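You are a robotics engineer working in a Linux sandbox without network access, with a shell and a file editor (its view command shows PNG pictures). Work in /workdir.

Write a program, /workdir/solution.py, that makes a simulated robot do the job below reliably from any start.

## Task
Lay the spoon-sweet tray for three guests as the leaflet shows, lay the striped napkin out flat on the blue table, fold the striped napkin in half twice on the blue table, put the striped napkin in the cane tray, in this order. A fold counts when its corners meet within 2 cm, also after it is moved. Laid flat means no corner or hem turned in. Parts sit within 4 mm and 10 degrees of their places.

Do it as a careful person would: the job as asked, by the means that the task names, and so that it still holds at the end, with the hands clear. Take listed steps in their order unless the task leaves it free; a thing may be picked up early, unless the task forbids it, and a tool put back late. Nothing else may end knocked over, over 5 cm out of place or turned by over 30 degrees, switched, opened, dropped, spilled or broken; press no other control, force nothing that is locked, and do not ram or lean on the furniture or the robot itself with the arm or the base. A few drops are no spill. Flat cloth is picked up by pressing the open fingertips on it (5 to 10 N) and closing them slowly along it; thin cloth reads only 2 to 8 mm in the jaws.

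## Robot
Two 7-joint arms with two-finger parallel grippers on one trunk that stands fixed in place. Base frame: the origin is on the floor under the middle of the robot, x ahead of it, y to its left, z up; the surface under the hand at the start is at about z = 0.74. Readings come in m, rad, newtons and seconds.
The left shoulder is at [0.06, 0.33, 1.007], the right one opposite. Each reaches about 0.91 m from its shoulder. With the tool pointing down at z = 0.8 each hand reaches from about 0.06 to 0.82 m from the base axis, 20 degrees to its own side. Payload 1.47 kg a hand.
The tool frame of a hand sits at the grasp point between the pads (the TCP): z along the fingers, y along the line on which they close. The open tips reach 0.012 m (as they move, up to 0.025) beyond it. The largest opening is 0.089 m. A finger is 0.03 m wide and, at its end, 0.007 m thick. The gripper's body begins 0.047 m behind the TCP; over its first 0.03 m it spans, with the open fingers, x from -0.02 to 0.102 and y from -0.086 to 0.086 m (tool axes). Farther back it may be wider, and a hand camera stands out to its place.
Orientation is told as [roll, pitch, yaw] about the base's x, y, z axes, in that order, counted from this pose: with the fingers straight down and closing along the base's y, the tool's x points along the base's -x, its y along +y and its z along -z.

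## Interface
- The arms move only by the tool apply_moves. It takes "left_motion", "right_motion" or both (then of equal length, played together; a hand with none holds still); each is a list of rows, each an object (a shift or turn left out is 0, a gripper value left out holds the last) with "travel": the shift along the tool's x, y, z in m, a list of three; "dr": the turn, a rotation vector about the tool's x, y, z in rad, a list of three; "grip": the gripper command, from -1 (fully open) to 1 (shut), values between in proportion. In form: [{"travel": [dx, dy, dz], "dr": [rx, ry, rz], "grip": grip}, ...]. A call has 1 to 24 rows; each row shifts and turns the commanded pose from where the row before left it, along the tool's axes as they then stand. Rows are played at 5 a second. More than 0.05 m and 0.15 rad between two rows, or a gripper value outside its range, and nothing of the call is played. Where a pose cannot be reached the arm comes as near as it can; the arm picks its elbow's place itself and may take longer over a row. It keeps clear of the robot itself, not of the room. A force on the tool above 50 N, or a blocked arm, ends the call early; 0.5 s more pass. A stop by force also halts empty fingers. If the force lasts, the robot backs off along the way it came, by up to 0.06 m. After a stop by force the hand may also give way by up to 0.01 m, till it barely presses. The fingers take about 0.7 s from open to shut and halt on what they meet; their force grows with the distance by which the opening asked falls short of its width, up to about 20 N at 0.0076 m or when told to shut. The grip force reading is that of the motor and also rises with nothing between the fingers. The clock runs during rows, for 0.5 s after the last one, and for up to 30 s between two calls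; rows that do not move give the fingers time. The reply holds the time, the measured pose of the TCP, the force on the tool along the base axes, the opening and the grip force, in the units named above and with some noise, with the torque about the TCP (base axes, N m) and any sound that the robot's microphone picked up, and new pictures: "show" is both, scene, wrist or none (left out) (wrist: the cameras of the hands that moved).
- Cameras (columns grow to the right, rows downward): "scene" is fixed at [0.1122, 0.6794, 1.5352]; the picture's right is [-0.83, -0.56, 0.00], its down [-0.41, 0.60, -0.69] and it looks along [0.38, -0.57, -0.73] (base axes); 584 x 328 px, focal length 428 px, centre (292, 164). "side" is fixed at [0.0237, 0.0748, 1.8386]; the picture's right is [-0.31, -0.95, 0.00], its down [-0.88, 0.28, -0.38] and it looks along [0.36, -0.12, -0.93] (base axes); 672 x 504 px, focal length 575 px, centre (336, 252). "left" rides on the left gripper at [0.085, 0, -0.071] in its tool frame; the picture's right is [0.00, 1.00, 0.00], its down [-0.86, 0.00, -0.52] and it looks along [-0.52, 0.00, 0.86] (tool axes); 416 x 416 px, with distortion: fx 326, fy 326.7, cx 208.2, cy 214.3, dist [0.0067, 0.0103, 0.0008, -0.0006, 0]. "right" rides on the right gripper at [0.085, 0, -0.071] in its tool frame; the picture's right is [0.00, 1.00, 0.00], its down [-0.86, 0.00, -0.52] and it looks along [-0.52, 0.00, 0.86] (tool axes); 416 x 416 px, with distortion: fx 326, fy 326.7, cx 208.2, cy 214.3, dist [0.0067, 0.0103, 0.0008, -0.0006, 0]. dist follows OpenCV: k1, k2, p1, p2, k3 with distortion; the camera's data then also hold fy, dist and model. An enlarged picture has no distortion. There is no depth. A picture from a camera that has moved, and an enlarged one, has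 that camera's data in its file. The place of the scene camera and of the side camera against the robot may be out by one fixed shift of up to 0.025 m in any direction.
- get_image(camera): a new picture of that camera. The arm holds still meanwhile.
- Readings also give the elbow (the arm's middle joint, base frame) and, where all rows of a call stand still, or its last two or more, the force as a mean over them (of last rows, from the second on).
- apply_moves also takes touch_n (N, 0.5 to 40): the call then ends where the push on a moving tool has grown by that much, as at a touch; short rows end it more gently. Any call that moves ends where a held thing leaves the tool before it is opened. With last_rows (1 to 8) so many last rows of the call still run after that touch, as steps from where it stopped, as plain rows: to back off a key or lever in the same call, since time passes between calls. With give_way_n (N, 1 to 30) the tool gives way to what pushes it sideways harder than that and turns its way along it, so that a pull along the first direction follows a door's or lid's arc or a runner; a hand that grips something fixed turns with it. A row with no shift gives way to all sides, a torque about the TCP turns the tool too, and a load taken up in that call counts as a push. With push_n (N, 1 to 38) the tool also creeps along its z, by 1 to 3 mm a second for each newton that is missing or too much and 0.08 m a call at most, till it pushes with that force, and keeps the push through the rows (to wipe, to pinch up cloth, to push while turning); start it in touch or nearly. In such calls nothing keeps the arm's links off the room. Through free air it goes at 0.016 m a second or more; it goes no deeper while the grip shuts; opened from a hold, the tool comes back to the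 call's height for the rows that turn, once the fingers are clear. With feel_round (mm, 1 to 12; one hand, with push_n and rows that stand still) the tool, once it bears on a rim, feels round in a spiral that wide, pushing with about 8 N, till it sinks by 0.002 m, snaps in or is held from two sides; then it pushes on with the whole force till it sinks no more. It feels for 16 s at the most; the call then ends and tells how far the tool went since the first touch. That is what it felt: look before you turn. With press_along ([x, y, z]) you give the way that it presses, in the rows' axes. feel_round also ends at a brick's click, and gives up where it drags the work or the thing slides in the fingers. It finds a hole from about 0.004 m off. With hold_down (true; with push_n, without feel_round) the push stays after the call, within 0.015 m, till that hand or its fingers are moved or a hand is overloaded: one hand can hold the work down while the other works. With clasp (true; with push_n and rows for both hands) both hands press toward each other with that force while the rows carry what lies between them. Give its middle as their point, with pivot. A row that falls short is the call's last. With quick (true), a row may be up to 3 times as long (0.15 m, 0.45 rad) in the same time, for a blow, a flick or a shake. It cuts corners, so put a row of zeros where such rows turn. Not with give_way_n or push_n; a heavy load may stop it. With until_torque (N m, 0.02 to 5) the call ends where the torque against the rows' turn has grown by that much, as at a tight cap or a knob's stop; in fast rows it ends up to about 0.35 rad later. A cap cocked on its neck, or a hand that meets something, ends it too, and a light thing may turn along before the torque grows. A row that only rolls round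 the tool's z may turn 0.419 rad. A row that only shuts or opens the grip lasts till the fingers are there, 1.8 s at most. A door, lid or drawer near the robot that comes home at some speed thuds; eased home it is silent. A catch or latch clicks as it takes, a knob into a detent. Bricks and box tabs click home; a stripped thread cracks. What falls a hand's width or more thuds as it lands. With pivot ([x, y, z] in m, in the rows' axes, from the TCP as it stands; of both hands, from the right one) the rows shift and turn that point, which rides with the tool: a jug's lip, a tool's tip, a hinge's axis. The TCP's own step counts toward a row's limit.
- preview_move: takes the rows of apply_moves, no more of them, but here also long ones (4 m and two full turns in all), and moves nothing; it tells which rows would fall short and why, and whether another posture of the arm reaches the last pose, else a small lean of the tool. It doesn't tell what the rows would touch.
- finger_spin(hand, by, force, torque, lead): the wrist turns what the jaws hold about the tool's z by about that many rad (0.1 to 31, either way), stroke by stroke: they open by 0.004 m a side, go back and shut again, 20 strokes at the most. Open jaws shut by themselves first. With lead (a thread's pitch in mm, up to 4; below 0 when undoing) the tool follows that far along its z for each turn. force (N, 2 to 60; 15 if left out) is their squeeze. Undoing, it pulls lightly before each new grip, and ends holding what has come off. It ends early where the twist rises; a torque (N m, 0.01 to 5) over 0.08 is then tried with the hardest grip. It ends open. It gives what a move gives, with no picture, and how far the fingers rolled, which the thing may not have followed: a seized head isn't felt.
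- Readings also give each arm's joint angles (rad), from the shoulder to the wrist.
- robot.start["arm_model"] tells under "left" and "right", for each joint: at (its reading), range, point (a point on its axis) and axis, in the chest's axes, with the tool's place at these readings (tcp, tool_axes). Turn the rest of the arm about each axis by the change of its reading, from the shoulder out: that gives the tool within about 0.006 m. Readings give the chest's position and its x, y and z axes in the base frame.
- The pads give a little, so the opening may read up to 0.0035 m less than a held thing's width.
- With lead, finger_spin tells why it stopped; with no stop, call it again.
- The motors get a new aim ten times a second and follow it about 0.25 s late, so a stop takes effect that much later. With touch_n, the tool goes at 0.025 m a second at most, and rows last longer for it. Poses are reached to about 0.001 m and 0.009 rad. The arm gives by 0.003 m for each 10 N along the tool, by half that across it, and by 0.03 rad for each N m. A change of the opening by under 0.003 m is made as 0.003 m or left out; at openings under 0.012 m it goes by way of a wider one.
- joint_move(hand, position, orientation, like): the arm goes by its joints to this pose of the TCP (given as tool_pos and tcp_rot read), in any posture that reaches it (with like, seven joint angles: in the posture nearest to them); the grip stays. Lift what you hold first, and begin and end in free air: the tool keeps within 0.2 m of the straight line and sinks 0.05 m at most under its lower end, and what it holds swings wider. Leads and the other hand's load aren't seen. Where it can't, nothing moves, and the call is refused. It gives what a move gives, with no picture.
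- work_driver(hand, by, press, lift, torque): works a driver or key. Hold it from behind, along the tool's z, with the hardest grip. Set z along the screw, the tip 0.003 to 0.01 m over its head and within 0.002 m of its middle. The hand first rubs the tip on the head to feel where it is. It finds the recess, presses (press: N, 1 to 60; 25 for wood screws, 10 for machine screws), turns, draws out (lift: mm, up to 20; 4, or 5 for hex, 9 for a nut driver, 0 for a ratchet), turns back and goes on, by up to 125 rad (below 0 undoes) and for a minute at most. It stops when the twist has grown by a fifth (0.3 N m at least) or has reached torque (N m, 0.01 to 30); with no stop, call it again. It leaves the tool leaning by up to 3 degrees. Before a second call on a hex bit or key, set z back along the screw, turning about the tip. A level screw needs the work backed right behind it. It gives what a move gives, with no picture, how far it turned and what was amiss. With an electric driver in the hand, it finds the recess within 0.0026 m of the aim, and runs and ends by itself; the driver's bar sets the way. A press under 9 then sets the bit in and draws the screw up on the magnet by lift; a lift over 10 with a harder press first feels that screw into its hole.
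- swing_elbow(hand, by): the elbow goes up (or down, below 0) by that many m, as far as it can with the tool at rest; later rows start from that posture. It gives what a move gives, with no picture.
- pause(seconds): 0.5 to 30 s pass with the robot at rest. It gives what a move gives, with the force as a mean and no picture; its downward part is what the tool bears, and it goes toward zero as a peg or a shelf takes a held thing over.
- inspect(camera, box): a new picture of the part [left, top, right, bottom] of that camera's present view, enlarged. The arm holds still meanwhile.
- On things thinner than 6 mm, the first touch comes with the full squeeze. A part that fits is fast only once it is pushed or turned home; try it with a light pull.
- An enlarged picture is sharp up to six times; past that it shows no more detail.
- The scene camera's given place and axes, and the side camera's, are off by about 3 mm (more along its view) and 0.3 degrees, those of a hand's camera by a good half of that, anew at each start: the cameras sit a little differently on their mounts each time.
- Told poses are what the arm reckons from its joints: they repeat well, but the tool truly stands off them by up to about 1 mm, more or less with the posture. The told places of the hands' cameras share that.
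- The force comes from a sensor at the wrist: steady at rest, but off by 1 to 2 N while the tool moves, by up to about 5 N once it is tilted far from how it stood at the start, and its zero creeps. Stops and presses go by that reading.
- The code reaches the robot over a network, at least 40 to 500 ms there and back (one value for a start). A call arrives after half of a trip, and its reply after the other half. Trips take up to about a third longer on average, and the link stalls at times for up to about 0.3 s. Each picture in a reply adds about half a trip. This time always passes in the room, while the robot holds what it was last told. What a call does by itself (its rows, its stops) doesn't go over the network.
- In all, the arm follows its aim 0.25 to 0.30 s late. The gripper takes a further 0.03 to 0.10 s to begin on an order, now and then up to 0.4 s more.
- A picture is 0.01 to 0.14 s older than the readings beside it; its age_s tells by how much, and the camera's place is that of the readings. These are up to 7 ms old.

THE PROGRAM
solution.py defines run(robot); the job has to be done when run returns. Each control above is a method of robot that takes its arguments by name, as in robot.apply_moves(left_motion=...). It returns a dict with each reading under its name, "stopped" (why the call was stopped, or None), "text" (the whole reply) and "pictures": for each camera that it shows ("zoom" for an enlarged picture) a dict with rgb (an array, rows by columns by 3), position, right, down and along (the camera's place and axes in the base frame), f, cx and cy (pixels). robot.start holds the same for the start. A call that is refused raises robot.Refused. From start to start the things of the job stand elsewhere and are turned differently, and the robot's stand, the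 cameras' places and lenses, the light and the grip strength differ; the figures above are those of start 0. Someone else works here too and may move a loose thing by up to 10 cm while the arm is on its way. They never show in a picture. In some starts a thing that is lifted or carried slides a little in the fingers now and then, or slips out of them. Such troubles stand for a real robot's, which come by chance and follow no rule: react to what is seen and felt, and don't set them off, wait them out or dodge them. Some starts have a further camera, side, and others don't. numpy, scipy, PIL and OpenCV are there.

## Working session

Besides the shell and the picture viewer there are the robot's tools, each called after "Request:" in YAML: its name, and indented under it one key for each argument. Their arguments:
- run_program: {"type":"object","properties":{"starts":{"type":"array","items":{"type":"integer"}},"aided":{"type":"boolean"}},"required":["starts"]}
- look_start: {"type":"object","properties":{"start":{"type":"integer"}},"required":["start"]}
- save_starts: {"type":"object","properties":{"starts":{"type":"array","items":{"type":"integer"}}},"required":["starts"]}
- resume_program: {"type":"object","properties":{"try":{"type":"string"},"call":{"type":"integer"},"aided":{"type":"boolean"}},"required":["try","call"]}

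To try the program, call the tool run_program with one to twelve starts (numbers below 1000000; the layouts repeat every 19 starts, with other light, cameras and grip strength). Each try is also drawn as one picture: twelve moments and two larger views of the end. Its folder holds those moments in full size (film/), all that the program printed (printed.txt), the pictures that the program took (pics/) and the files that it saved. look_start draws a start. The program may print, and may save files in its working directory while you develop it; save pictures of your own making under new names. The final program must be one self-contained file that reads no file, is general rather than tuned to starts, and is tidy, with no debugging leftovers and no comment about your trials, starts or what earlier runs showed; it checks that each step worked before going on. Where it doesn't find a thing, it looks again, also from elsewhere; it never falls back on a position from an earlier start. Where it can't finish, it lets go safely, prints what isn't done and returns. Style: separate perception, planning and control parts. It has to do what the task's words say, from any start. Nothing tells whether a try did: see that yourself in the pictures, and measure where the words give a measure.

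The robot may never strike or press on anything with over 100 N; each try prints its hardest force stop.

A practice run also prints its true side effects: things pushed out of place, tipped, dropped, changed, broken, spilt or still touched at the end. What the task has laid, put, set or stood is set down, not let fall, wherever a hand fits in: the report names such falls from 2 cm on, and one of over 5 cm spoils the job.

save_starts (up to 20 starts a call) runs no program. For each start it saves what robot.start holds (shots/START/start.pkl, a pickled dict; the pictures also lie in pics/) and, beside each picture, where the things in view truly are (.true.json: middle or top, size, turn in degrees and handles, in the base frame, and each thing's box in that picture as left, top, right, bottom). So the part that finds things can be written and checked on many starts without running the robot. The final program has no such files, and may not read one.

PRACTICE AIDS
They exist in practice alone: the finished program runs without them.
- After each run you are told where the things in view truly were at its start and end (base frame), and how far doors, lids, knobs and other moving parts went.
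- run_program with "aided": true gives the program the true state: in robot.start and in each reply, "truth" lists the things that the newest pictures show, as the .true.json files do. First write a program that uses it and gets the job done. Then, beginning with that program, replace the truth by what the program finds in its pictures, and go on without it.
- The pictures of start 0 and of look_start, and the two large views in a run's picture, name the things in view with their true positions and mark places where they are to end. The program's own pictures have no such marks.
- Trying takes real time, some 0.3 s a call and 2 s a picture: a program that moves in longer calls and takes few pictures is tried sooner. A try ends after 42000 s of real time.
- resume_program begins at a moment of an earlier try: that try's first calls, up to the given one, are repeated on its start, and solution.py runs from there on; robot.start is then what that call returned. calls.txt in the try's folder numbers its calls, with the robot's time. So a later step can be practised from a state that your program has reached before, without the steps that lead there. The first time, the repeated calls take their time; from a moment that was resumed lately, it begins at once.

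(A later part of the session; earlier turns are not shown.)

```bash
cd /workdir; cat dev/p5_tray.py dev/p9_run.py; cat dev/p3_planning.py
```

```text
HOVER = 0.095
SPIRAL = sorted(patch(np.arange(-3, 4) * 0.0015, np.arange(-1, 2) * 0.0016), key=lambda step: np.hypot(step[0], 0.9 * step[1]))
PROBES = SPIRAL[:5] + SPIRAL[:9] + SPIRAL[:13]


@dataclass
class Hold:
    """A part in the jaws: where its foot and its outline are in the tool's frame."""
    part: Thing
    plan: Transfer
    grasp: Pose
    foot: np.ndarray
    outline: np.ndarray


class TrayLayer:
    """Sets the jar, the glasses, the dishes and the forks into the serving tray."""

    def __init__(self, bench):
        self.bench, self.arms, self.scene = bench, bench.arms, bench.scene

    def lay(self):
        for kind in (JAR, GLASS, DISH):
            for place in POCKETS[kind.name]:
                persist(f"a {kind.name} is not in its pocket", self.seat_part, kind, place)
        for slot in self.fork_order():
            persist("a fork is not in the rack", self.stand_fork, slot)

    def fork_order(self):
        """The rack's slots, beginning farthest from the camera, so that no fork hides the next slot."""
        scene = self.scene
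        plan = plan_transfer(scene.block_fork(SLOTS[1]), scene.rack_fork(SLOTS[1]), scene.solids())
        return sorted(SLOTS, key=lambda slot: -scene.rack_fork(slot).xy @ heading(plan.place.yaw))

    def seat_part(self, kind, place):
        scene = self.scene
        parts = [part for part in scene.loose if part.kind is kind]
        if not parts:
            self.bench.survey()
            raise Setback("it is not to be seen")
        part = min(parts, key=lambda part: (part.lift == 0, dist(part.xy, scene.tray.xy)))
        hold = self.pick(part, lambda: part, lambda: scene.seat(kind, place))
        scene.loose.remove(part)
        self.put(hold, lambda: scene.seat(kind, place))
        found = scene.seat(kind, place)
        seen = scene.refresh(self.bench.look(hold.plan.hand), found)
        note('SEATED', kind.name, (found.xy - scene.seat(kind, place).xy) * 1000, seen)
        if seen and (dist(found.xy, scene.seat(kind, place).xy) > 0.004 or kind is DISH and found.score < 0.65):
            scene.loose.append(found)
            raise Setback("it does not sit in it")
        scene.seated.append((kind, place))

    def stand_fork(self, slot):
        scene = self.scene
        if not scene.forks_in_block:
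            raise Trouble("a fork is not in the rack: none is left in the block")
        source = min(scene.forks_in_block, key=lambda slot: (slot == SLOTS[1], scene.block_fork(slot).xy[0]))
        hold = self.pick(scene.block, lambda: scene.block_fork(source), lambda: scene.rack_fork(slot))
        scene.forks_in_block.remove(source)
        self.put(hold, lambda: scene.rack_fork(slot))
        scene.forks_in_rack.append(slot)
        note('RACKED', self.bench.look(hold.plan.hand).hand)

    def hover_over(self, mark, part, goal):
        """Plans a part's transfer and brings the open hand over it, again if a close look shows things moved."""
        bench, scene = self.bench, self.scene
        grip = GRIPS[part().kind.name]
        for _ in range(4):
            plan = plan_transfer(part(), goal(), scene.solids())
            note('PLAN', part().kind.name, plan)
            planned = [thing.xy for thing in scene.standing()]
            bench.take_turn(plan.hand)
            bench.calibrate(plan.hand, scene.tray)
            bench.travel(plan.hand, plan.pick.moved(up=HOVER), grip.opening(grip.room_before))
            view = bench.look(plan.hand)
            if not scene.refresh(view, mark):
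                bench.survey()
                raise Setback("it is not where it was")
            for thing in scene.loose:
                if thing is not mark and dist(thing.xy, mark.xy) < 0.15 and view.sees(thing.corners()) > 0.8:
                    scene.refresh(view, thing)
            if max(dist(xy, thing.xy) for xy, thing in zip(planned, scene.standing())) < 0.012:
                return plan
        raise Setback("it is never found where it was last seen")

    def pick(self, mark, part, goal):
        """Grips a part, whose place follows from the `mark`; `part` and `goal` tell where they are now."""
        arms, plan = self.arms, self.hover_over(mark, part, goal)
        part, hand = part(), plan.hand
        grip = GRIPS[part.kind.name]
        yaw = plan.pick.yaw + (wrap(part.yaw - plan.pick.yaw, np.pi) if part.kind is FORK else 0)
        grasp = grasp_pose(part, yaw, plan.tilt)
        above = grasp.moved(up=part.kind.height - grip.tips_at + 0.006)
        arms.go(hand, above)
        arms.settle(hand, above, tolerance=0.001)
        if arms.go(hand, grasp, touch_n=8) != "done":
            arms.go(hand, grasp.moved(up=HOVER))
            raise Setback("the fingers met something")
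        arms.settle(hand, grasp)
        arms.set_opening([hand], max(grip.width - 0.009, 0), rows=5)
        if not grip.holds(arms.opening(hand)):
            self.let_go(hand, grip.opening(grip.room_before))
            raise Setback("the jaws missed it")
        grasp = arms.pose(hand)
        return Hold(part, plan, grasp, (lifted(part.xy, part.lift) - grasp.p) @ grasp.R * [1, 0, 1],
                    (part.corners() - grasp.p) @ grasp.R)

    def let_go(self, hand, opening):
        arms = self.arms
        arms.set_opening([hand], opening, rows=4)
        arms.go(hand, arms.pose(hand).moved(up=0.04), speed=0.08)
        arms.go(hand, arms.pose(hand).moved(up=HOVER - 0.04))

    def in_hand(self, hold):
        """The held part as it stands now."""
        pose = self.arms.pose(hold.plan.hand)
        foot = pose.p + pose.R @ hold.foot
        return Thing(hold.part.kind, foot[:2], pose.yaw, foot[2] - TABLE_Z)

    def check_hold(self, hold):
        """Gives up a part that has left the jaws, and sets one back that has slid far in them."""
        hand = hold.plan.hand
        if not GRIPS[hold.part.kind.name].holds(self.arms.opening(hand)):
            self.arms.rest()
            if self.arms.squeeze(hand) > 4:
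                self.put_back(hold)
            self.bench.survey()
            raise Setback("it slipped in the fingers")

    def held_over(self, hold, goal, height, offset=(0.0, 0.0)):
        """The pose that holds a part's foot at a height over its goal, offset along the tool's level axes."""
        yaw = hold.plan.place.yaw + (wrap(goal.yaw - hold.plan.place.yaw, np.pi) if goal.kind is FORK else 0)
        pose = Pose([0, 0, 0], yaw, heading(yaw) * hold.plan.tilt)
        return pose.at(lifted(goal.xy + turn2(yaw) @ offset, height) - pose.R @ hold.foot)

    def sight_tines(self, hold):
        """Holds a fork over the bare table to see where its foot is, since it turns easily between the pads."""
        hand, pose = hold.plan.hand, self.arms.pose(hold.plan.hand)
        sight = pose.R @ (hold.foot - CAMERA_AT)
        to_table = pose.R @ hold.foot - 0.13 * sight / sight[2]
        spot = bare_spot(pose.xy + to_table[:2], 0.06, self.scene)
        for ahead in (0.0, 0.025, -0.025):
            self.bench.travel(hand, pose.at(lifted(spot + (ahead, 0.0), 0) - to_table), load=hold.outline)
            self.check_hold(hold)
            foot = fork_foot(self.bench.look(hand), hold.foot)
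            if foot is not None:
                hold.foot = foot * (1, 0.4, 1)
                break
        note('TINES', hold.foot * 1000)

    def aim(self, hold, goal, rim):
        """Holds a part over its goal as a close look shows it; looks from higher up if the tray is not there."""
        bench, scene, hand = self.bench, self.scene, hold.plan.hand
        if hold.part.kind is FORK:
            self.sight_tines(hold)
        for rise in (0.13, 0.2, None):
            bench.travel(hand, self.held_over(hold, goal(), rim + 0.06), load=hold.outline)
            self.check_hold(hold)
            landmark = scene.rack() if goal().kind is FORK else Thing(POCKET[goal().kind.name], goal().xy)
            if scene.align_tray(bench.look(hand), landmark, self.in_hand(hold)) or not rise:
                return
            bench.travel(hand, self.held_over(hold, goal(), rim + rise), load=hold.outline)
            scene.refresh(bench.look(hand), scene.tray, [self.in_hand(hold)], least_shift=0.008)

    def probe(self, hold, start, lowest):
        """Lowers a part from a pose until it touches. Gives its foot's height then, or None without a touch."""
        arms, hand = self.arms, hold.plan.hand
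        touched = arms.go(hand, start, touch_n=5) != "done"
        if not touched:
            arms.settle(hand, start, hold.foot)
            down = lowest - self.in_hand(hold).lift
            touched = arms.go(hand, arms.pose(hand).moved(up=down), speed=0.007, touch_n=3) != "done"
        return self.in_hand(hold).lift if touched else None

    def put(self, hold, goal):
        """Carries a part to its goal and lowers it, at places round about while it meets the rim.
        A part may have slid in the jaws, so a step between two touches tells the floor as well as its height does."""
        arms, hand, grip = self.arms, hold.plan.hand, GRIPS[hold.part.kind.name]
        rim, floor = RACK_TOP if hold.part.kind is FORK else CORK_TOP, goal().lift
        arms.go(hand, arms.pose(hand).moved(up=0.045), speed=0.08)
        self.check_hold(hold)
        offsets, touches, clear = list(PROBES), [], rim + 0.012
        for count in range(len(PROBES)):
            offset = offsets.pop(0)
            if not touches or not offset.any() and (hold.part.kind is FORK or count == 5):
                self.aim(hold, goal, rim)
            depth = self.probe(hold, self.held_over(hold, goal(), clear, offset), floor - 0.005)
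            note('DOWN', hold.part.kind.name, count, offset * 1000, depth or 0.0)
            self.check_hold(hold)
            if depth is None or depth > rim + 0.018:
                arms.go(hand, arms.pose(hand).moved(up=0.03), speed=0.05)
                offsets, touches = list(PROBES), []
                continue
            if depth < 0.4 * rim + 0.6 * floor or any((rim - floor) / 2 < other - depth < rim - floor + 0.003 for other, _ in touches):
                return self.let_go(hand, grip.opening(grip.room_after))
            if hold.part.kind is FORK and len(touches) > 1 and all(abs(other - depth) < 0.0015 for other, _ in touches[:2]):
                hold.foot[2], depth, touches = hold.foot[2] + depth - rim, rim, [(rim, offset)]
            lower = [spot for other, spot in touches if depth - other > (rim - floor) / 2]
            offsets = lower[:1] + offsets
            touches = [(depth, offset)] + ([] if lower else touches)
            clear = depth + 0.004 + (rim - floor) * (depth < floor + 0.018)
            arms.go(hand, arms.pose(hand).moved(up=clear - depth), speed=0.05)
        self.put_back(hold)
        self.bench.survey()
        raise Setback("it does not go in")

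    def put_back(self, hold):
        """Sets a part down where it was taken from."""
        part, hand, grip = hold.part, hold.plan.hand, GRIPS[hold.part.kind.name]
        self.arms.go(hand, self.arms.pose(hand).moved(up=0.04), speed=0.08)
        self.bench.travel(hand, hold.grasp.moved(up=0.06), load=hold.outline + (0, 0, 0.04))
        self.probe(hold, hold.grasp.moved(up=0.035), part.lift - 0.005)
        self.let_go(hand, grip.opening(grip.room_after))
        if part.kind is FORK:
            self.scene.forks_in_block.insert(0, min(SLOTS, key=lambda slot: dist(self.scene.block.outward(slot), part.xy)))


def run(robot):
    bench = Bench(robot)
    try:
        bench.survey()
        TrayLayer(bench).lay()
        NapkinFolder(bench).tidy_away()
    except Trouble as trouble:
        print("Not done:", trouble)
    for hand in HANDS:
        bench.park(hand)


# ======================================================================================
# Planning
# ======================================================================================

PARKED = {"left": Pose([0.25, 0.62, 1.10], 4.1), "right": Pose([0.25, -0.62, 1.10], 2.2)}
SURVEY_SPOTS = {"left": [(0.38, 0.32), (0.38, 0.08), (0.62, 0.08), (0.84, 0.14), (0.62, 0.32), (0.62, 0.55), (0.38, 0.55)],
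                "right": [(0.38, -0.45), (0.62, -0.45), (0.62, -0.18), (0.38, -0.18)]}
TILTS = (0.0, -0.2, 0.2, -0.4, 0.4, -0.55)
TILT_COST = 5.0


@dataclass
class Grip:
    """How a kind is held: its width, the room left on each side before and after, and how high the fingertips are."""
    width: float
    room_before: float
    room_after: float
    tips_at: float

    def opening(self, room):
        return self.width + 2 * room

    def holds(self, opening):
        return abs(opening - self.width + 0.0015) < 0.004


GRIPS = {"jar": Grip(0.049, 0.008, 0.004, 0.032), "glass": Grip(0.0475, 0.008, 0.004, 0.047),
         "dish": Grip(0.058, 0.007, 0.003, 0.018), "fork": Grip(0.0105, 0.01, 0.007, 0.072)}


def hand_points(opening):
    """Points on the outside of fingers, gripper, camera and wrist, in the tool's frame."""
    tip = tip_length(opening)
    points = [(x, side * min(opening / 2 + out, 0.086), tip - back) for side in (-1, 1) for x in (-0.015, 0, 0.015)
              for out, back in ((0, 0), (0.007, 0), (0.013, 0.01), (0.013, 0.025), (0.014, 0.04),
                                (0.022, 0.052), (0.034, 0.064), (0.048, 0.078))]
    points += [(x, y, -0.047) for x in (-0.022, 0, 0.022) for y in np.linspace(-0.05, 0.05, 5)]
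    points += [(x, y, z) for x, z in ((-0.046, -0.07), (0.068, -0.06), (0.09, -0.052), (0.103, -0.075))
               for y in (-0.018, 0, 0.018)]
    points += [(*(0.055 * heading(angle)), z) for angle in np.arange(8) * np.pi / 4 for z in (-0.11, -0.17, -0.24)]
    return np.array(points)


def clearance(poses, body, solids):
    """For each pose, the least distance from points that ride with the tool to the solids."""
    points = np.array([pose.p + body @ pose.R.T for pose in poses])
    least = np.full(len(poses), 1.0)
    for solid in solids:
        if solid.gap(np.array([pose.xy for pose in poses])).min() > 0.2:
            continue
        gap, over = solid.gap(points), points[..., 2] - TABLE_Z - solid.lift - solid.kind.height
        apart = np.hypot(np.maximum(gap, 0), np.maximum(over, 0)) + np.minimum(np.maximum(gap, over), 0)
        least = np.minimum(least, apart.min(1))
    return least


def apart_from(solids, thing):
    """The solids without the thing itself, what it stands on, and the forks in its row."""
    return [solid for solid in solids if solid.gap(thing.xy) > (0.05 if solid.kind is thing.kind is FORK else 0)]


def room_alone(hand, pose):
    """The margin of a pose that one hand takes while the other is parked."""
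    margin = reach_margin(hand, pose)
    return min(margin, arms_apart({**PARKED, hand: pose})) if margin > 0 and SIDE[hand] * pose.p[1] < 0 else margin


def grasp_pose(thing, yaw, tilt):
    grip = GRIPS[thing.kind.name]
    rise = (tip_length(grip.width) if abs(tilt) < 0.3 or grip.tips_at < 0.02 else 0.018) * np.cos(tilt)
    rise += 0.015 * abs(np.sin(tilt)) * (grip.tips_at < 0.02)
    return Pose(lifted(thing.xy, thing.lift + grip.tips_at + rise), yaw, heading(yaw) * tilt)


def best_grasp(hand, thing, tilt, room, solids):
    """The cheapest way to have the open jaws around a thing, and its cost."""
    yaws = thing.yaw + np.arange(0, 2 * np.pi, np.pi if thing.kind is FORK else np.pi / 36)
    poses = [grasp_pose(thing, yaw, tilt) for yaw in yaws]
    reach = np.array([min(room_alone(hand, pose), room_alone(hand, pose.moved(up=0.11))) for pose in poses])
    clear = clearance(poses, hand_points(GRIPS[thing.kind.name].opening(room)), apart_from(solids, thing))
    twist = np.array([abs(arm_posture(hand, pose)[2] - np.pi) for pose in poses])
    in_row = [solid.xy - thing.xy for solid in solids if solid.kind is thing.kind is FORK and dist(solid.xy, thing.xy) < 0.06]
    hidden = np.array([any(offset @ heading(yaw) < -0.01 for offset in in_row) for yaw in yaws])
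    cost = (2e4 * np.maximum(0.015 - clear, 0) ** 2 + 50 * (clear < 0.001) + 40 * np.maximum(0.03 - reach, 0)
            + 1000 * (reach < 0) + 0.1 * twist + TILT_COST * abs(tilt) + 2 * hidden)
    return poses[cost.argmin()], cost.min()


@dataclass
class Transfer:
    hand: str
    tilt: float
    pick: Pose
    place: Pose
    cost: float


def plan_transfer(part, goal, solids, hands=HANDS):
    """Chooses the hand, its tilt, and how it stands at a part and at the part's goal."""
    grip, plans = GRIPS[part.kind.name], []
    for tilt in TILTS:
        if plans and min(plan.cost for plan in plans) < 2 * TILT_COST * abs(tilt):
            continue
        for hand in hands:
            pick, pick_cost = best_grasp(hand, part, tilt, grip.room_before, solids)
            place, place_cost = best_grasp(hand, goal, tilt, grip.room_after, apart_from(solids, part))
            plans.append(Transfer(hand, tilt, pick, place, pick_cost + place_cost + 0.3 * (hand == "right")))
    return min(plans, key=lambda plan: plan.cost)


def plan_route(hand, start, goal, body, solids, margin=0.02):
    """Poses that lead up, across and down, no higher than the things in between ask for."""
    goal = wound(hand, goal)
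    count = int(max(dist(start.xy, goal.xy) / 0.02, abs(goal.yaw - start.yaw) / 0.2)) + 2
    line = [start.mix(goal, t) for t in np.linspace(0, 1, count)]
    nearest = min(0.26, *(dist(pose.xy, SHOULDER[hand][:2]) for pose in (start, goal)))
    for i, pose in enumerate(line):
        out = pose.xy - SHOULDER[hand][:2]
        line[i] = pose.moved(unit(out) * max(nearest - np.linalg.norm(out), 0))
    height = min(start.height, goal.height)
    while height < 0.36 and clearance([pose.at_height(height) for pose in line], body, solids).min() < margin:
        height += 0.01
    first, last = max(start.height, height), max(goal.height, height)
    across = [line[i].at_height(first + (last - first) * i / (count - 1)) for i in (*range(0, count - 1, 6), count - 1)]
    return across + [goal]


def bare_spot(near, radius, scene):
    """The nearest place on the table with nothing within a radius."""
    spots = near + patch(*[np.arange(-0.4, 0.4, 0.01)] * 2)
    room = np.min([-scene.table.gap(spots), np.linalg.norm(spots - scene.napkin, axis=1) - 0.14,
                   *(solid.gap(spots) for solid in scene.solids())], 0)
    return spots[(np.linalg.norm(spots - near, axis=1) + 100 * np.maximum(radius - room, 0)).argmin()]


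def survey_pose(hand, spot, slant):
    out = spot - SHOULDER[hand][:2]
    return viewing_pose(lifted(spot, 0), 0.47, bearing(out) + np.pi, slant - 2 * max(np.linalg.norm(out) - 0.62, 0), 0.08)


def calibration_poses(hand, tray, solids):
    """Upright poses over the tray, at two heights and turned both ways."""
    out = tray.xy - SHOULDER[hand][:2]
    for radius, low in itertools.product(np.arange(np.clip(np.linalg.norm(out), 0.31, 0.68), 0.3, -0.01), (0.11, 0.15, 0.19)):
        spot = SHOULDER[hand][:2] + unit(out) * radius
        poses = [Pose(lifted(spot, low + rise), bearing(out) + turn * np.pi)
                 for turn, rise in ((0.5, 0.13), (0.5, 0.0), (1.0, 0.0), (1.5, 0.0), (1.5, 0.13))]
        if (min(reach_margin(hand, pose) for pose in poses) > 0.01
                and clearance(poses, hand_points(MAX_OPENING), solids).min() > 0.015):
            break
    return poses
```

```bash
cd /workdir/dev; cat t44.py; python3 t44.py '054*' 1 | head -70
```

```text
# spreads by extra opening; fold-1 corner table
import sys,re,glob,ast,numpy as np,collections
S=collections.defaultdict(list)
for d in sorted(glob.glob('/workdir/runs/'+sys.argv[1])):
    ex=None; prev=None; fresh=False; f=None; C0=None; since=''
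    for l in open(d+'/log.txt'):
        m=re.match(r'  #\d+ pic right look<view.*?(\[\[.*\]\])',l)
        if m: C0=np.array(ast.literal_eval(m[1]))
        if l.startswith('OPT'): ex=l.split('=')[1].strip(); since=''
        if l.startswith('SPAN'): fresh=True
        if l.startswith('WIPE'): since+='w'
        if l.startswith('SNAP view'):
            m=re.search(r'share (\S+) box \[ ?(\d+) +(\d+)\] d (-?\d+) T ([\d.]+) \[(.*?)\] z \[(.*?)\]',l)
            if not m: continue
            cur=(float(m[1]),int(m[4]),float(m[5]),list(map(int,m[6].split(','))),list(map(int,m[7].split())))
            if fresh and prev and prev[0]>0.93 and prev[1]<12 and cur[0]>0.8: S[ex].append(cur)
            fresh=False
            if f:
                a,b,w,pre,st,pv=f; f=None
                if 'std' in st and len(sys.argv)>2:
                    ah=np.array([np.cos(a[2]),np.sin(a[2])]); side=(pre[:,:2]-a[:2])@ah; bh=np.array([np.cos(b[2]),np.sin(b[2])]); bl=np.array([-bh[1],bh[0]])
                    way=-np.sign(((C0[:,:2]-b[:2])@bh).mean()); out=''
                    top=[i for i in range(4) if side[i]*way<0]; low=[i for i in range(4) if side[i]*way>0]
                    if len(top)==2:
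                        key=lambda i:(C0[i,:2]-b[:2])@bl
                        for i in sorted(top,key=key)+sorted(low,key=key):
                            H=st['H']; hm=np.mean(H['tips'],0); h=np.array(H['C'][i])-hm
                            out+=' z%2.0f H%4.0f,%3.0f R%4.0f,%3.0f,%2.0f|'%(1000*pre[i,2]-740,1000*way*h[:2]@bh,-1000*h[2],1000*key(i),-1000*way*(C0[i,:2]-b[:2])@bh,1000*C0[i,2]-740)
                    print(d[-3:],'x%-5s %-2s W%2.0f T%.2f e%2d'%(ex,since,w,pv[2],sorted(cur[3])[1]),out,'#'+l.split()[2])
            prev=cur
        if l.startswith('FOLD'):
            L=[np.array(list(map(float,x))) for x in re.findall(r'Line\((\S+) (\S+) y(\S+) s(\S+) ',l)]
            if L[0][3]>0.2: f=[L[0],L[1],float(l.split()[-1]),C0,{},prev]
        if f and l.startswith('STAGE'): w=l.split(None,3); f[4][w[1]]=ast.literal_eval(w[3])
for k,v in sorted(S.items()):
    print(k,len(v),'share',np.round(np.median([x[0] for x in v]),3),'d',np.median([x[1] for x in v]),'T',np.mean([x[2] for x in v]).round(3),'min hem',np.median([min(x[3][:4]) for x in v]),'max z',np.median([max(x[4]) for x in v]),sorted(x[1] for x in v))
251 x0        W 1 T0.98 e 8  z 1 H  -2,125 R-135,120, 7| z 1 H   2,123 R 139,121, 1| z 6 H   5,123 R-140,118, 1| z 4 H   5,122 R 135,117, 1| #440
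251 x0.008    W 1 T0.98 e 5  z 1 H  -9,123 R-139,120, 6| z 1 H   2,124 R 137,122, 1| z 4 H  -4,123 R-140,120, 1| z 2 H   4,124 R 135,120, 1| #507
251 x0.016 w  W 1 T0.95 e24  z 2 H  -5,124 R-141,121,11| z 1 H  -7,124 R 132,123,13| z 1 H  -1,116 R-133, 99,13| z 1 H  -5,117 R 134,109,10| #715
252 x0        W 1 T0.98 e 7  z 3 H  -1,123 R-141,118, 5| z 1 H  -8,122 R 135,119, 1| z 2 H   3,124 R-135,118, 1| z 2 H   1,120 R 136,115, 1| #362
252 x0.016    W 1 T0.98 e16  z 1 H  -3,125 R-137,117, 4| z 2 H   4,123 R 138,122, 2| z16 H  20,114 R-137,101, 3| z 5 H   9,121 R 133,115, 1| #717
253 x0     w  W 1 T0.98 e14  z 9 H  -5,118 R-128,117,14| z 1 H   5,123 R 143,120, 1| z 1 H  -4,121 R-135,121,10| z11 H  21,118 R 136,108, 1| #441
254 x0.008 w  W 1 T0.96 e11  z 5 H  -1,120 R-132,118, 7| z 9 H  -5,125 R 136,124, 9| z 1 H   5,124 R-140,118, 1| z 1 H   3,121 R 131,117, 1| #657
254 x0.008    W 1 T0.97 e12  z 3 H   6,123 R-133,121, 5| z 8 H  -5,123 R 139,120,10| z 1 H   9,123 R-137,120, 1| z19 H  15,117 R 136,113, 1| #792
254 x0.008    W-1 T0.97 e11  z10 H -14,117 R-139,113,13| z10 H -11,121 R 131,118,13| z 1 H   6,124 R-135,117, 4| z 1 H   0,122 R 139,119, 6| #927
255 x0        W 1 T0.99 e 3  z 1 H  12,121 R-141,115, 3| z 1 H  -8,122 R 134,122, 1| z14 H  26,118 R-139,117, 1| z 2 H  14,121 R 137,121, 1| #438
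255 x0     ww W-0 T0.96 e18  z 1 H   5,124 R-137,122, 1| z 1 H  -8,120 R 130,120,11| z 1 H   6,125 R-139,118, 1| z14 H  12,121 R 122,109, 0| #602
255 x0     ww W-0 T0.97 e18  z 2 H   4,116 R-125,111, 3| z 1 H   3,122 R 133,121,15| z 3 H  30,124 R-139,120, 2| z19 H  26,116 R 124,115, 0| #877
256 x0     w  W 1 T0.98 e19  z 5 H   3,123 R-129,118,15| z 1 H   5,116 R 144,117, 1| z 1 H   7,121 R-129,116,11| z 2 H   6,114 R 142, 98, 1| #426
256 x0        W 1 T0.99 e17  z 4 H  -2,124 R-129,121, 8| z 1 H  -3,124 R 147,117, 1| z 1 H   5,124 R-132,115, 6| z 1 H  -1,113 R 143,100, 1| #526
256 x0     w  W 1 T0.97 e24  z 3 H   3,121 R-141,118, 2| z 5 H  -6,123 R 135,122, 6| z 5 H   9,118 R-135,105, 2| z 1 H  -4,117 R 134, 99,11| #688
256 x0.008 ww W 1 T0.94 e27  z 4 H   5,121 R-130,123, 8| z 3 H   6,121 R 142,115, 2| z 1 H   8,120 R-136,113, 4| z 3 H  18,116 R 131, 94,15| #873
257 x0        W 1 T0.98 e15  z 1 H  -4,124 R-145,120, 2| z 2 H -12,124 R 130,123,16| z 1 H  -3,121 R-137,117, 1| z 1 H  -6,115 R 135,109,15| #459
257 x0     w  W 1 T0.99 e18  z 1 H -10,123 R-138,122, 2| z 7 H -14,123 R 130,121,13| z 2 H   1,124 R-136,119, 1| z18 H   9,119 R 139,112, 1| #681
258 x0.016    W 1 T0.98 e 6  z 3 H  -3,121 R-137,121, 1| z 1 H  -4,123 R 137,121, 3| z 3 H  10,120 R-133,116, 1| z13 H   4,125 R 139,119, 1| #457
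258 x0.008 ww W-1 T0.97 e20  z 1 H  -9,123 R-136,122, 5| z15 H -22,118 R 128,118,19| z11 H  16,115 R-136,111, 1| z 1 H  -2,125 R 140,123, 4| #953
259 x0.008    W 1 T0.99 e 6  z 1 H  -5,123 R-136,122, 4| z 2 H  -1,125 R 140,121, 4| z 1 H   2,123 R-140,120, 1| z 1 H   3,125 R 135,118, 1| #418
259 x0.016    W 1 T0.98 e 5  z 1 H   1,123 R-136,124, 2| z 1 H   8,124 R 139,122, 5| z 1 H   8,121 R-135,120, 1| z 4 H  11,123 R 140,119, 1| #528
259 x0.016    W 1 T0.98 e 7  z 1 H   5,124 R-136,122, 6| z 3 H  -2,124 R 138,122, 6| z 1 H  10,123 R-140,118, 1| z 1 H   0,124 R 139,118, 2| #668
261 x0.008    W 1 T0.98 e15  z 5 H  -5,123 R-130,120,19| z 1 H  26,121 R 139,121, 5| z 1 H  -2,120 R-137,107,15| z 1 H  35,118 R 133,120, 1| #396
261 x0.008 w  W 1 T0.95 e20  z12 H   5,113 R-131,112,14| z 1 H  26,113 R 137,116, 3| z 1 H  28,123 R-144,119, 1| z 6 H  34,115 R 130,118, 1| #559
261 x0.016    W 1 T0.97 e12  z 7 H -13,122 R-135,119,11| z 1 H  30,117 R 134,120, 2| z 1 H  -4,125 R-141,120, 1| z 5 H  36,116 R 137,117, 1| #710
261 x0        W 1 T0.98 e12  z 9 H  -8,121 R-136,119,11| z 1 H  30,116 R 135,118, 2| z 1 H   2,124 R-141,122, 1| z 4 H  33,112 R 136,114, 1| #829
262 x0.016    W 1 T0.98 e 7  z 4 H -12,122 R-135,122, 8| z 1 H  10,125 R 139,122, 1| z 7 H  13,123 R-137,120, 1| z 6 H  14,121 R 135,117, 1| #713
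262 x0.008 wwwww W 1 T0.95 e23  z 8 H  -8,120 R-126,121,12| z 1 H  -4,120 R 140,116, 1| z 9 H   9,117 R-145,113, 1| z 1 H   9,120 R 129,113, 1| #912
262 x0        W 1 T0.98 e11  z 1 H   5,124 R-128,121, 3| z 1 H  -3,124 R 141,118, 3| z 5 H   6,125 R-135,119, 1| z 7 H   8,120 R 131,116, 1| #1132
0 17 share 1.02 d 7.0 T 0.956 min hem 259.0 max z 9.0 [3, 4, 4, 4, 4, 4, 6, 6, 7, 7, 7, 8, 9, 9, 10, 13, 15]
0.008 8 share 1.01 d 6.0 T 0.958 min hem 258.5 max z 7.5 [2, 4, 6, 6, 6, 7, 8, 10]
0.016 18 share 1.01 d 5.5 T 0.953 min hem 259.0 max z 5.5 [3, 3, 4, 4, 4, 5, 5, 5, 5, 6, 6, 6, 7, 9, 10, 10, 11, 26]
```

```bash
cd /workdir/dev; cat p1_geometry.py; cat lib.py; cat t28.py; cat cl.py
```

```text
"""Lays the spoon-sweet tray, then spreads, folds and stows the striped napkin."""
import copy
import itertools
from dataclasses import dataclass, field, replace

import cv2
import numpy as np
from scipy import ndimage, optimize
from scipy.spatial.transform import Rotation

# ======================================================================================
# Geometry
# ======================================================================================

TABLE_Z = 0.74
HANDS = ("left", "right")
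SIDE = {"left": 1, "right": -1}
SHOULDER = {"left": np.array([0.06, 0.33, 1.007]), "right": np.array([0.06, -0.33, 1.007])}
TOOL_DOWN = np.diag([-1.0, 1.0, -1.0])
CAMERA_AT = np.array([0.085, 0.0, -0.071])
CAMERA_PITCH = 0.543
MAX_OPENING = 0.0887
UP = np.array([0.0, 0.0, 1.0])


class Trouble(Exception):
    """A step that cannot be completed."""


def wrap(angle, period=2 * np.pi):
    return (angle + period / 2) % period - period / 2


def unit(v):
    v = np.asarray(v, float)
    return v / max(np.linalg.norm(v), 1e-12)


def heading(angle):
    return np.array([np.cos(angle), np.sin(angle)])


def bearing(v):
    return float(np.arctan2(v[1], v[0]))


def turn2(angle):
    c, s = np.cos(angle), np.sin(angle)
    return np.array([[c, -s], [s, c]])


def dist(a, b):
    return float(np.linalg.norm(np.asarray(a, float) - np.asarray(b, float)))


def patch(xs, ys):
    return np.array(list(itertools.product(np.atleast_1d(xs), np.atleast_1d(ys))))


def lifted(xy, height):
    """Table points raised to a height over the table top."""
    xy = np.asarray(xy, float)[..., :2]
    z = np.broadcast_to(TABLE_Z + np.asarray(height, float), xy.shape[:-1])
    return np.concatenate([xy, z[..., None]], -1)


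def rotation(vector):
    return cv2.Rodrigues(np.asarray(vector, float))[0]


class Pose:
    """A tool pose: place, turn about the vertical, and the way the fingers lean from straight down."""

    def __init__(self, p, yaw=0.0, lean=(0.0, 0.0)):
        self.p, self.yaw, self.lean = np.array(p, float), float(yaw), np.array(lean, float)
        self.R = rotation([self.lean[1], -self.lean[0], 0.0]) @ rotation([0.0, 0.0, self.yaw]) @ TOOL_DOWN

    @staticmethod
    def from_axes(p, R, near_yaw):
        z = R[:, 2]
        lean = unit(z[:2]) * np.arctan2(np.hypot(z[0], z[1]), -z[2])
        upright = rotation([lean[1], -lean[0], 0.0]).T @ R @ TOOL_DOWN
        return Pose(p, near_yaw + wrap(bearing(upright[:, 0]) - near_yaw), lean)

    @property
    def xy(self):
        return self.p[:2]

    @property
    def height(self):
        return self.p[2] - TABLE_Z

    def at(self, p):
        return Pose(p, self.yaw, self.lean)

    def moved(self, xy=(0.0, 0.0), up=0.0):
        return self.at(self.p + [xy[0], xy[1], up])

    def at_height(self, height):
        return self.at(lifted(self.p, height))

    def mix(self, other, t):
        return Pose(self.p + (other.p - self.p) * t, self.yaw + (other.yaw - self.yaw) * t,
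                    self.lean + (other.lean - self.lean) * t)


def arm_links(hand, pose):
    """With the elbow up: the wrist's place from the shoulder, and the ways of the forearm and of the link after it."""
    z = pose.R[:, 2]
    flange = pose.p - 0.247 * z - SHOULDER[hand]
    out = unit([flange[0], flange[1], 0.0])
    link = unit(out - (out @ z) * z)
    for _ in range(4):
        wrist = flange - 0.076 * link
        span = np.linalg.norm(wrist)
        ahead = wrist / span
        upward = unit(UP - ahead[2] * ahead)
        dip = np.arccos(np.clip((0.3512 ** 2 + span ** 2 - 0.2977 ** 2) / (2 * 0.3512 * span), -1, 1)) + 0.2225
        forearm = np.cos(dip) * ahead - np.sin(dip) * upward
        link = unit(forearm - (forearm @ z) * z)
    return wrist, forearm, link


def arm_posture(hand, pose):
    """The distance from shoulder to wrist, the wrist's bend, and the tool's turn on the wrist."""
    wrist, forearm, link = arm_links(hand, pose)
    bend = np.arccos(np.clip(forearm @ pose.R[:, 2], -1, 1)) * np.sign(link[:2] @ wrist[:2])
    turn = np.arctan2(link @ -pose.R[:, 1], link @ -pose.R[:, 0]) % (2 * np.pi)
    return np.linalg.norm(wrist), bend, turn


def arms_apart(poses):
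    """The room between the two arms, from the shoulders to the hands' cameras."""
    points, radii = [], np.array([0.115, 0.1, 0.09] + [0.055] * 7 + [0.05, 0.045, 0.025])
    for hand in HANDS:
        pose, (wrist, forearm, _) = poses[hand], arm_links(hand, poses[hand])
        points.append(np.vstack([SHOULDER[hand] + np.outer((0.0, 0.33, 0.66), wrist - 0.28 * forearm),
                                 SHOULDER[hand] + wrist - np.outer((0.28, 0.21, 0.14, 0.07, 0.0), forearm),
                                 pose.p - np.outer((0.247, 0.18, 0.12, 0.07), pose.R[:, 2]), pose.p + pose.R @ CAMERA_AT]))
    return (np.linalg.norm(points[0][:, None] - points[1], axis=-1) - radii[:, None] - radii).min()


def reach_margin(hand, pose):
    """Positive where the arm takes the pose with room to spare; roughly in metres."""
    span, bend, turn = arm_posture(hand, pose)
    return min(0.638 - span, span - 0.165, 0.1 * (bend - 0.2), 0.1 * (np.pi - 0.35 - abs(turn - np.pi)))


def wound(hand, pose):
    """The same pose, with its yaw counted on the branch that the wrist's last joint can follow."""
    ahead = bearing(pose.p - 0.2 * pose.R[:, 2] - SHOULDER[hand])
    near = ahead + arm_posture(hand, pose)[2]
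    return Pose(pose.p, near + wrap(pose.yaw - near), pose.lean)


def viewing_pose(target, distance, yaw, slant, row=0.0):
    """The tool pose whose camera sees a point from that distance, `slant` off the vertical toward `yaw`,
    `row` rad above the picture's middle."""
    pose = Pose([0, 0, 0], yaw, heading(yaw) * (slant + row - CAMERA_PITCH))
    sight = np.append(heading(yaw) * np.sin(slant), -np.cos(slant))
    return pose.at(np.asarray(target, float) - distance * sight - pose.R @ CAMERA_AT)


def tip_length(opening):
    """How far the fingertips reach beyond the TCP."""
    return float(np.interp(opening, [0.0, 0.02, 0.04, 0.05, 0.062, 0.075, MAX_OPENING],
                           [0.0248, 0.025, 0.024, 0.0228, 0.0208, 0.0175, 0.012]))
import glob,pickle,sys,os
_src=''.join(open(f).read() for f in sorted(glob.glob('/workdir/dev/p[0-9]*.py'),key=lambda f:f.replace('_','0')))
def note(*a): print(*a)
exec(compile(_src,'src','exec'))
np.set_printoptions(precision=4,suppress=True,linewidth=200)
def load(f,mount=np.zeros(6)):
    p=pickle.load(open(f,'rb')); h=p['camera']
    class R: start=p['readings']
    A=Arms(R); v=View(p,h,A.pose(h),A.opening(h),mount); v.file=f; v.truth=p['truth']; return v
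def views(d,mount=np.zeros(6)): return [load(f,mount) for f in sorted(glob.glob(f'/workdir/runs/{d}/c*.pkl'))]
def known(V,name):
    o={}
    for v in V:
        for t in v.truth or []:
            if t['name']==name and 'centre' in t: o[tuple(t['centre'])]=t
    return list(o.values())
def montage(T,cols,out='/workdir/v/a.png'):
    T=list(T)
    while len(T)%cols: T.append(T[0]*0)
    cv2.imwrite(out,np.vstack([np.hstack(T[i:i+cols]) for i in range(0,len(T),cols)])[...,::-1])
def plane(v,o,a,b,ha,hb,res,step=0.01,grid=0.3):
    S,T=np.meshgrid(np.arange(-ha,ha,res),np.arange(hb,-hb,-res))
    uv=v.project(np.array(o)+S[...,None]*np.array(a)+T[...,None]*np.array(b)).astype(np.float32)
    im=cv2.remap(v.picture['rgb'],uv,None,cv2.INTER_CUBIC); ov=im.copy()
    for k in range(-40,41):
        u=int(round((k*step+ha)/res)); w=int(round((hb-k*step)/res)); col=(255,0,0) if k==0 else (255,255,0) if k%5==0 else (255,255,255)
        cv2.line(ov,(u,0),(u,5000),col,1); cv2.line(ov,(0,w),(5000,w),col,1)
    return cv2.addWeighted(im,1-grid,ov,grid,0)
def overlay(v,things,scale=1.0,label=''):
    im=v.picture['rgb'].copy(); im[v.clear==0]=(im[v.clear==0]*0.6+(0,0,60)).astype(np.uint8); im=cv2.resize(im,None,fx=scale,fy=scale,interpolation=cv2.INTER_CUBIC if scale>=1 else cv2.INTER_AREA)
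    for t in things:
        (pts,nrm,h,rays),n=sight_edges(v,t,0.002); r=misfit(v,(pts,nrm,h,rays),t)
        for e in t.kind.edges:
            P=t.outward(e.points); N=e.normals@turn2(t.yaw).T; H=t.lift+e.height
            for u in v.project(lifted(P,H)): cv2.circle(im,tuple(((u+0.5)*scale).astype(int).tolist()),1,(255,0,0),-1)
        for u,a in zip(v.project(lifted(t.outward(pts),h+t.lift)),r): cv2.circle(im,tuple(((u+0.5)*scale).astype(int).tolist()),1,(0,255,0) if abs(a)<1.5 else (255,255,0),-1)
    cv2.putText(im,v.file.split('/')[-1][:-4]+' '+label,(4,14),0,0.45,(255,255,0),1)
    return im
def refreshes(d,pat='*'):
    out=[]
    for f in sorted(glob.glob(f'/workdir/runs/{d}/f[0-9]*_{pat}.pk')):
        r=pickle.load(open(f,'rb')); v=load(f'/workdir/runs/{d}/c{r["n"]:03d}.pkl'); v.eye,v.axes=r['eye'],r['axes']
        m=copy.copy(v); m.clear=np.unpackbits(r['clear'])[:416*416].reshape(416,416); r['v'],r['m']=v,m; r['chain']=v.picture['chain']; out.append(r)
    return out
KINDS={k.name:k for k in (TRAY,JAR,GLASS,DISH,BLOCK,BASKET)}
# fold stages: corners relative to the held line: (along the line from its middle, ahead, down) in mm
import sys,re,glob,ast,numpy as np
F=int(sys.argv[2])
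for d in sorted(glob.glob('/workdir/runs/'+sys.argv[1])):
    on=False; C0=None
    for l in open(d+'/log.txt'):
        m=re.match(r'  #\d+ pic right look<view.*?(\[\[.*\]\])',l)
        if m:
            C0=np.array(ast.literal_eval(m[1]))
            if on:
                D=sorted(np.linalg.norm(a-b) for i,a in enumerate(C0) for b in C0[:i]); print('    R', 'E%.0f'%(1000*D[-1]) if F==2 else 'e%.0f %.0f'%(1000*D[0],1000*D[1]), l.split()[0]); on=False
        if l.startswith('FOLD'):
            on=(float(re.search(r' s([\d.]+)',l)[1])<0.2)==(F==2); pre=C0
        if on and l.startswith('PINCH'): print(d[-3:],re.search(r'opening=([\d.]+), push=(\d+)',l).groups(),*l.split()[1:3])
        if on and l.startswith('STAGE'):
            w=l.split(None,3); x=ast.literal_eval(w[3])
            if x['C'] is None: continue
            T=np.array(x['tips']); C=np.array(x['C']); a=(T[0]-T[1])[:2]; s=np.linalg.norm(a); a/=s; b=np.array([a[1],-a[0]]); mid=T.mean(0)
            rel=lambda C:np.c_[(C[:,:2]-mid[:2])@a,(C[:,:2]-mid[:2])@b,mid[2]-C[:,2]]*1000
            if w[1] in 'PC':
                R0=rel(pre); order=np.lexsort((R0[:,0]*(F==1)+R0[:,2]*(F==2),R0[:,1]>0)); print('    0 s%.0f'%(s*1000),*['%4.0f %4.0f    |'%tuple(r[:2]) for r in R0[order]])
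            R=rel(C)[order]; D=sorted(np.linalg.norm(p-q) for i,p in enumerate(C) for q in C[:i])
            print('%5s     '%w[1],*['%4.0f %4.0f %3.0f|'%tuple(r) for r in R],('E%.0f'%(1000*D[-1]) if F==2 else 'e%.0f %.0f'%(1000*D[0],1000*D[1])) if w[1]!='P' else '')
# compact cloth log: cl.py 'run*'
import sys,glob,re
for d in sorted(glob.glob('/workdir/runs/'+sys.argv[1]),key=lambda s:int(s.split('start')[-1])):
    out=[]; on=False; opt={}
    for l in open(d+'/log.txt'):
        w=l.split()
        if l.startswith('TRAY DONE'): on=True
        if l.startswith('TROUBLE'): out.append('!'+l[8:50].strip())
        if not on: continue
        if l.startswith('OPT'): opt=dict(x.split('=') for x in w[1:])
        if l.startswith('SNAP view'):
            s=float(w[4]); m=re.search(r'box \[ ?(\d+) +(\d+)\] d (-?\d+)(?: T ([\d.]+) \[(.*?)\])?',l); D=sorted(map(int,m[5].split(','))) if m[5] else [0]*6
            x='d'+m[3] if s>0.85 else 'e%d[%s,%s]d%s'%(D[1],m[1],m[2],m[3]) if D[1]<50 and D[2]>220 else 'E%d[%s,%s]d%s'%(D[5],m[1],m[2],m[3]) if D[5]<90 else ''
            out.append('| #%s %d%s'%(w[2],round(s*100),x))
        elif l.startswith('WIPE'): out.append('WIPE%s'%opt.get('wipe',''))
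        elif l.startswith('TURN'): out.append('TURN%.0f%s'%(57.3*float(w[2]),'' if float(w[3])>0 else 'no'))
        elif l.startswith('FLIP'): out.append('FLIP')
        elif l.startswith('TUG'): out.append('HI' if re.search(r'h0\.3',l) else 'tug')
        elif l.startswith('FOLD'): out.append('FOLD(%s)'%'/'.join('%.0f'%(1000*float(opt[k])) for k in ('clamp','ridge') if k in opt))
        elif l.startswith('STOW'): out.append('STOW')
        elif l.startswith('PINCH'):
            m=re.search(r'opening=([\d.]+), push=(\d+), cover=([\d.]+), inset=([\d.]+), turn=([\d.]+)',l)
            k={('0.038','6'):'',('0.038','3'):'L',('0.038','4'):'A',('0.05','10'):'F',('0.044','3'):'I',('0.038','5'):'',('0.038','8'):'',('0.05','7'):'F',('0.06','8'):''}.get((m[1],m[2]),'%s/%s:'%(m[1][3:],m[2]))
            out.append(k+'/'.join(x[1:] for x in w[1:3] if x[0] in 'lr'))
        elif l.startswith('SETBACK'): out.append('x'+w[-2][:4]+w[-1][:4])
        elif l.startswith('ALL'): out.append('DONE')
        elif l.startswith('TRACE'): out.append('t:'+w[1])
        elif l.startswith('Traceback'): out.append('CRASH')
    print(d.split('start')[-1],' '.join(out)); print()
```

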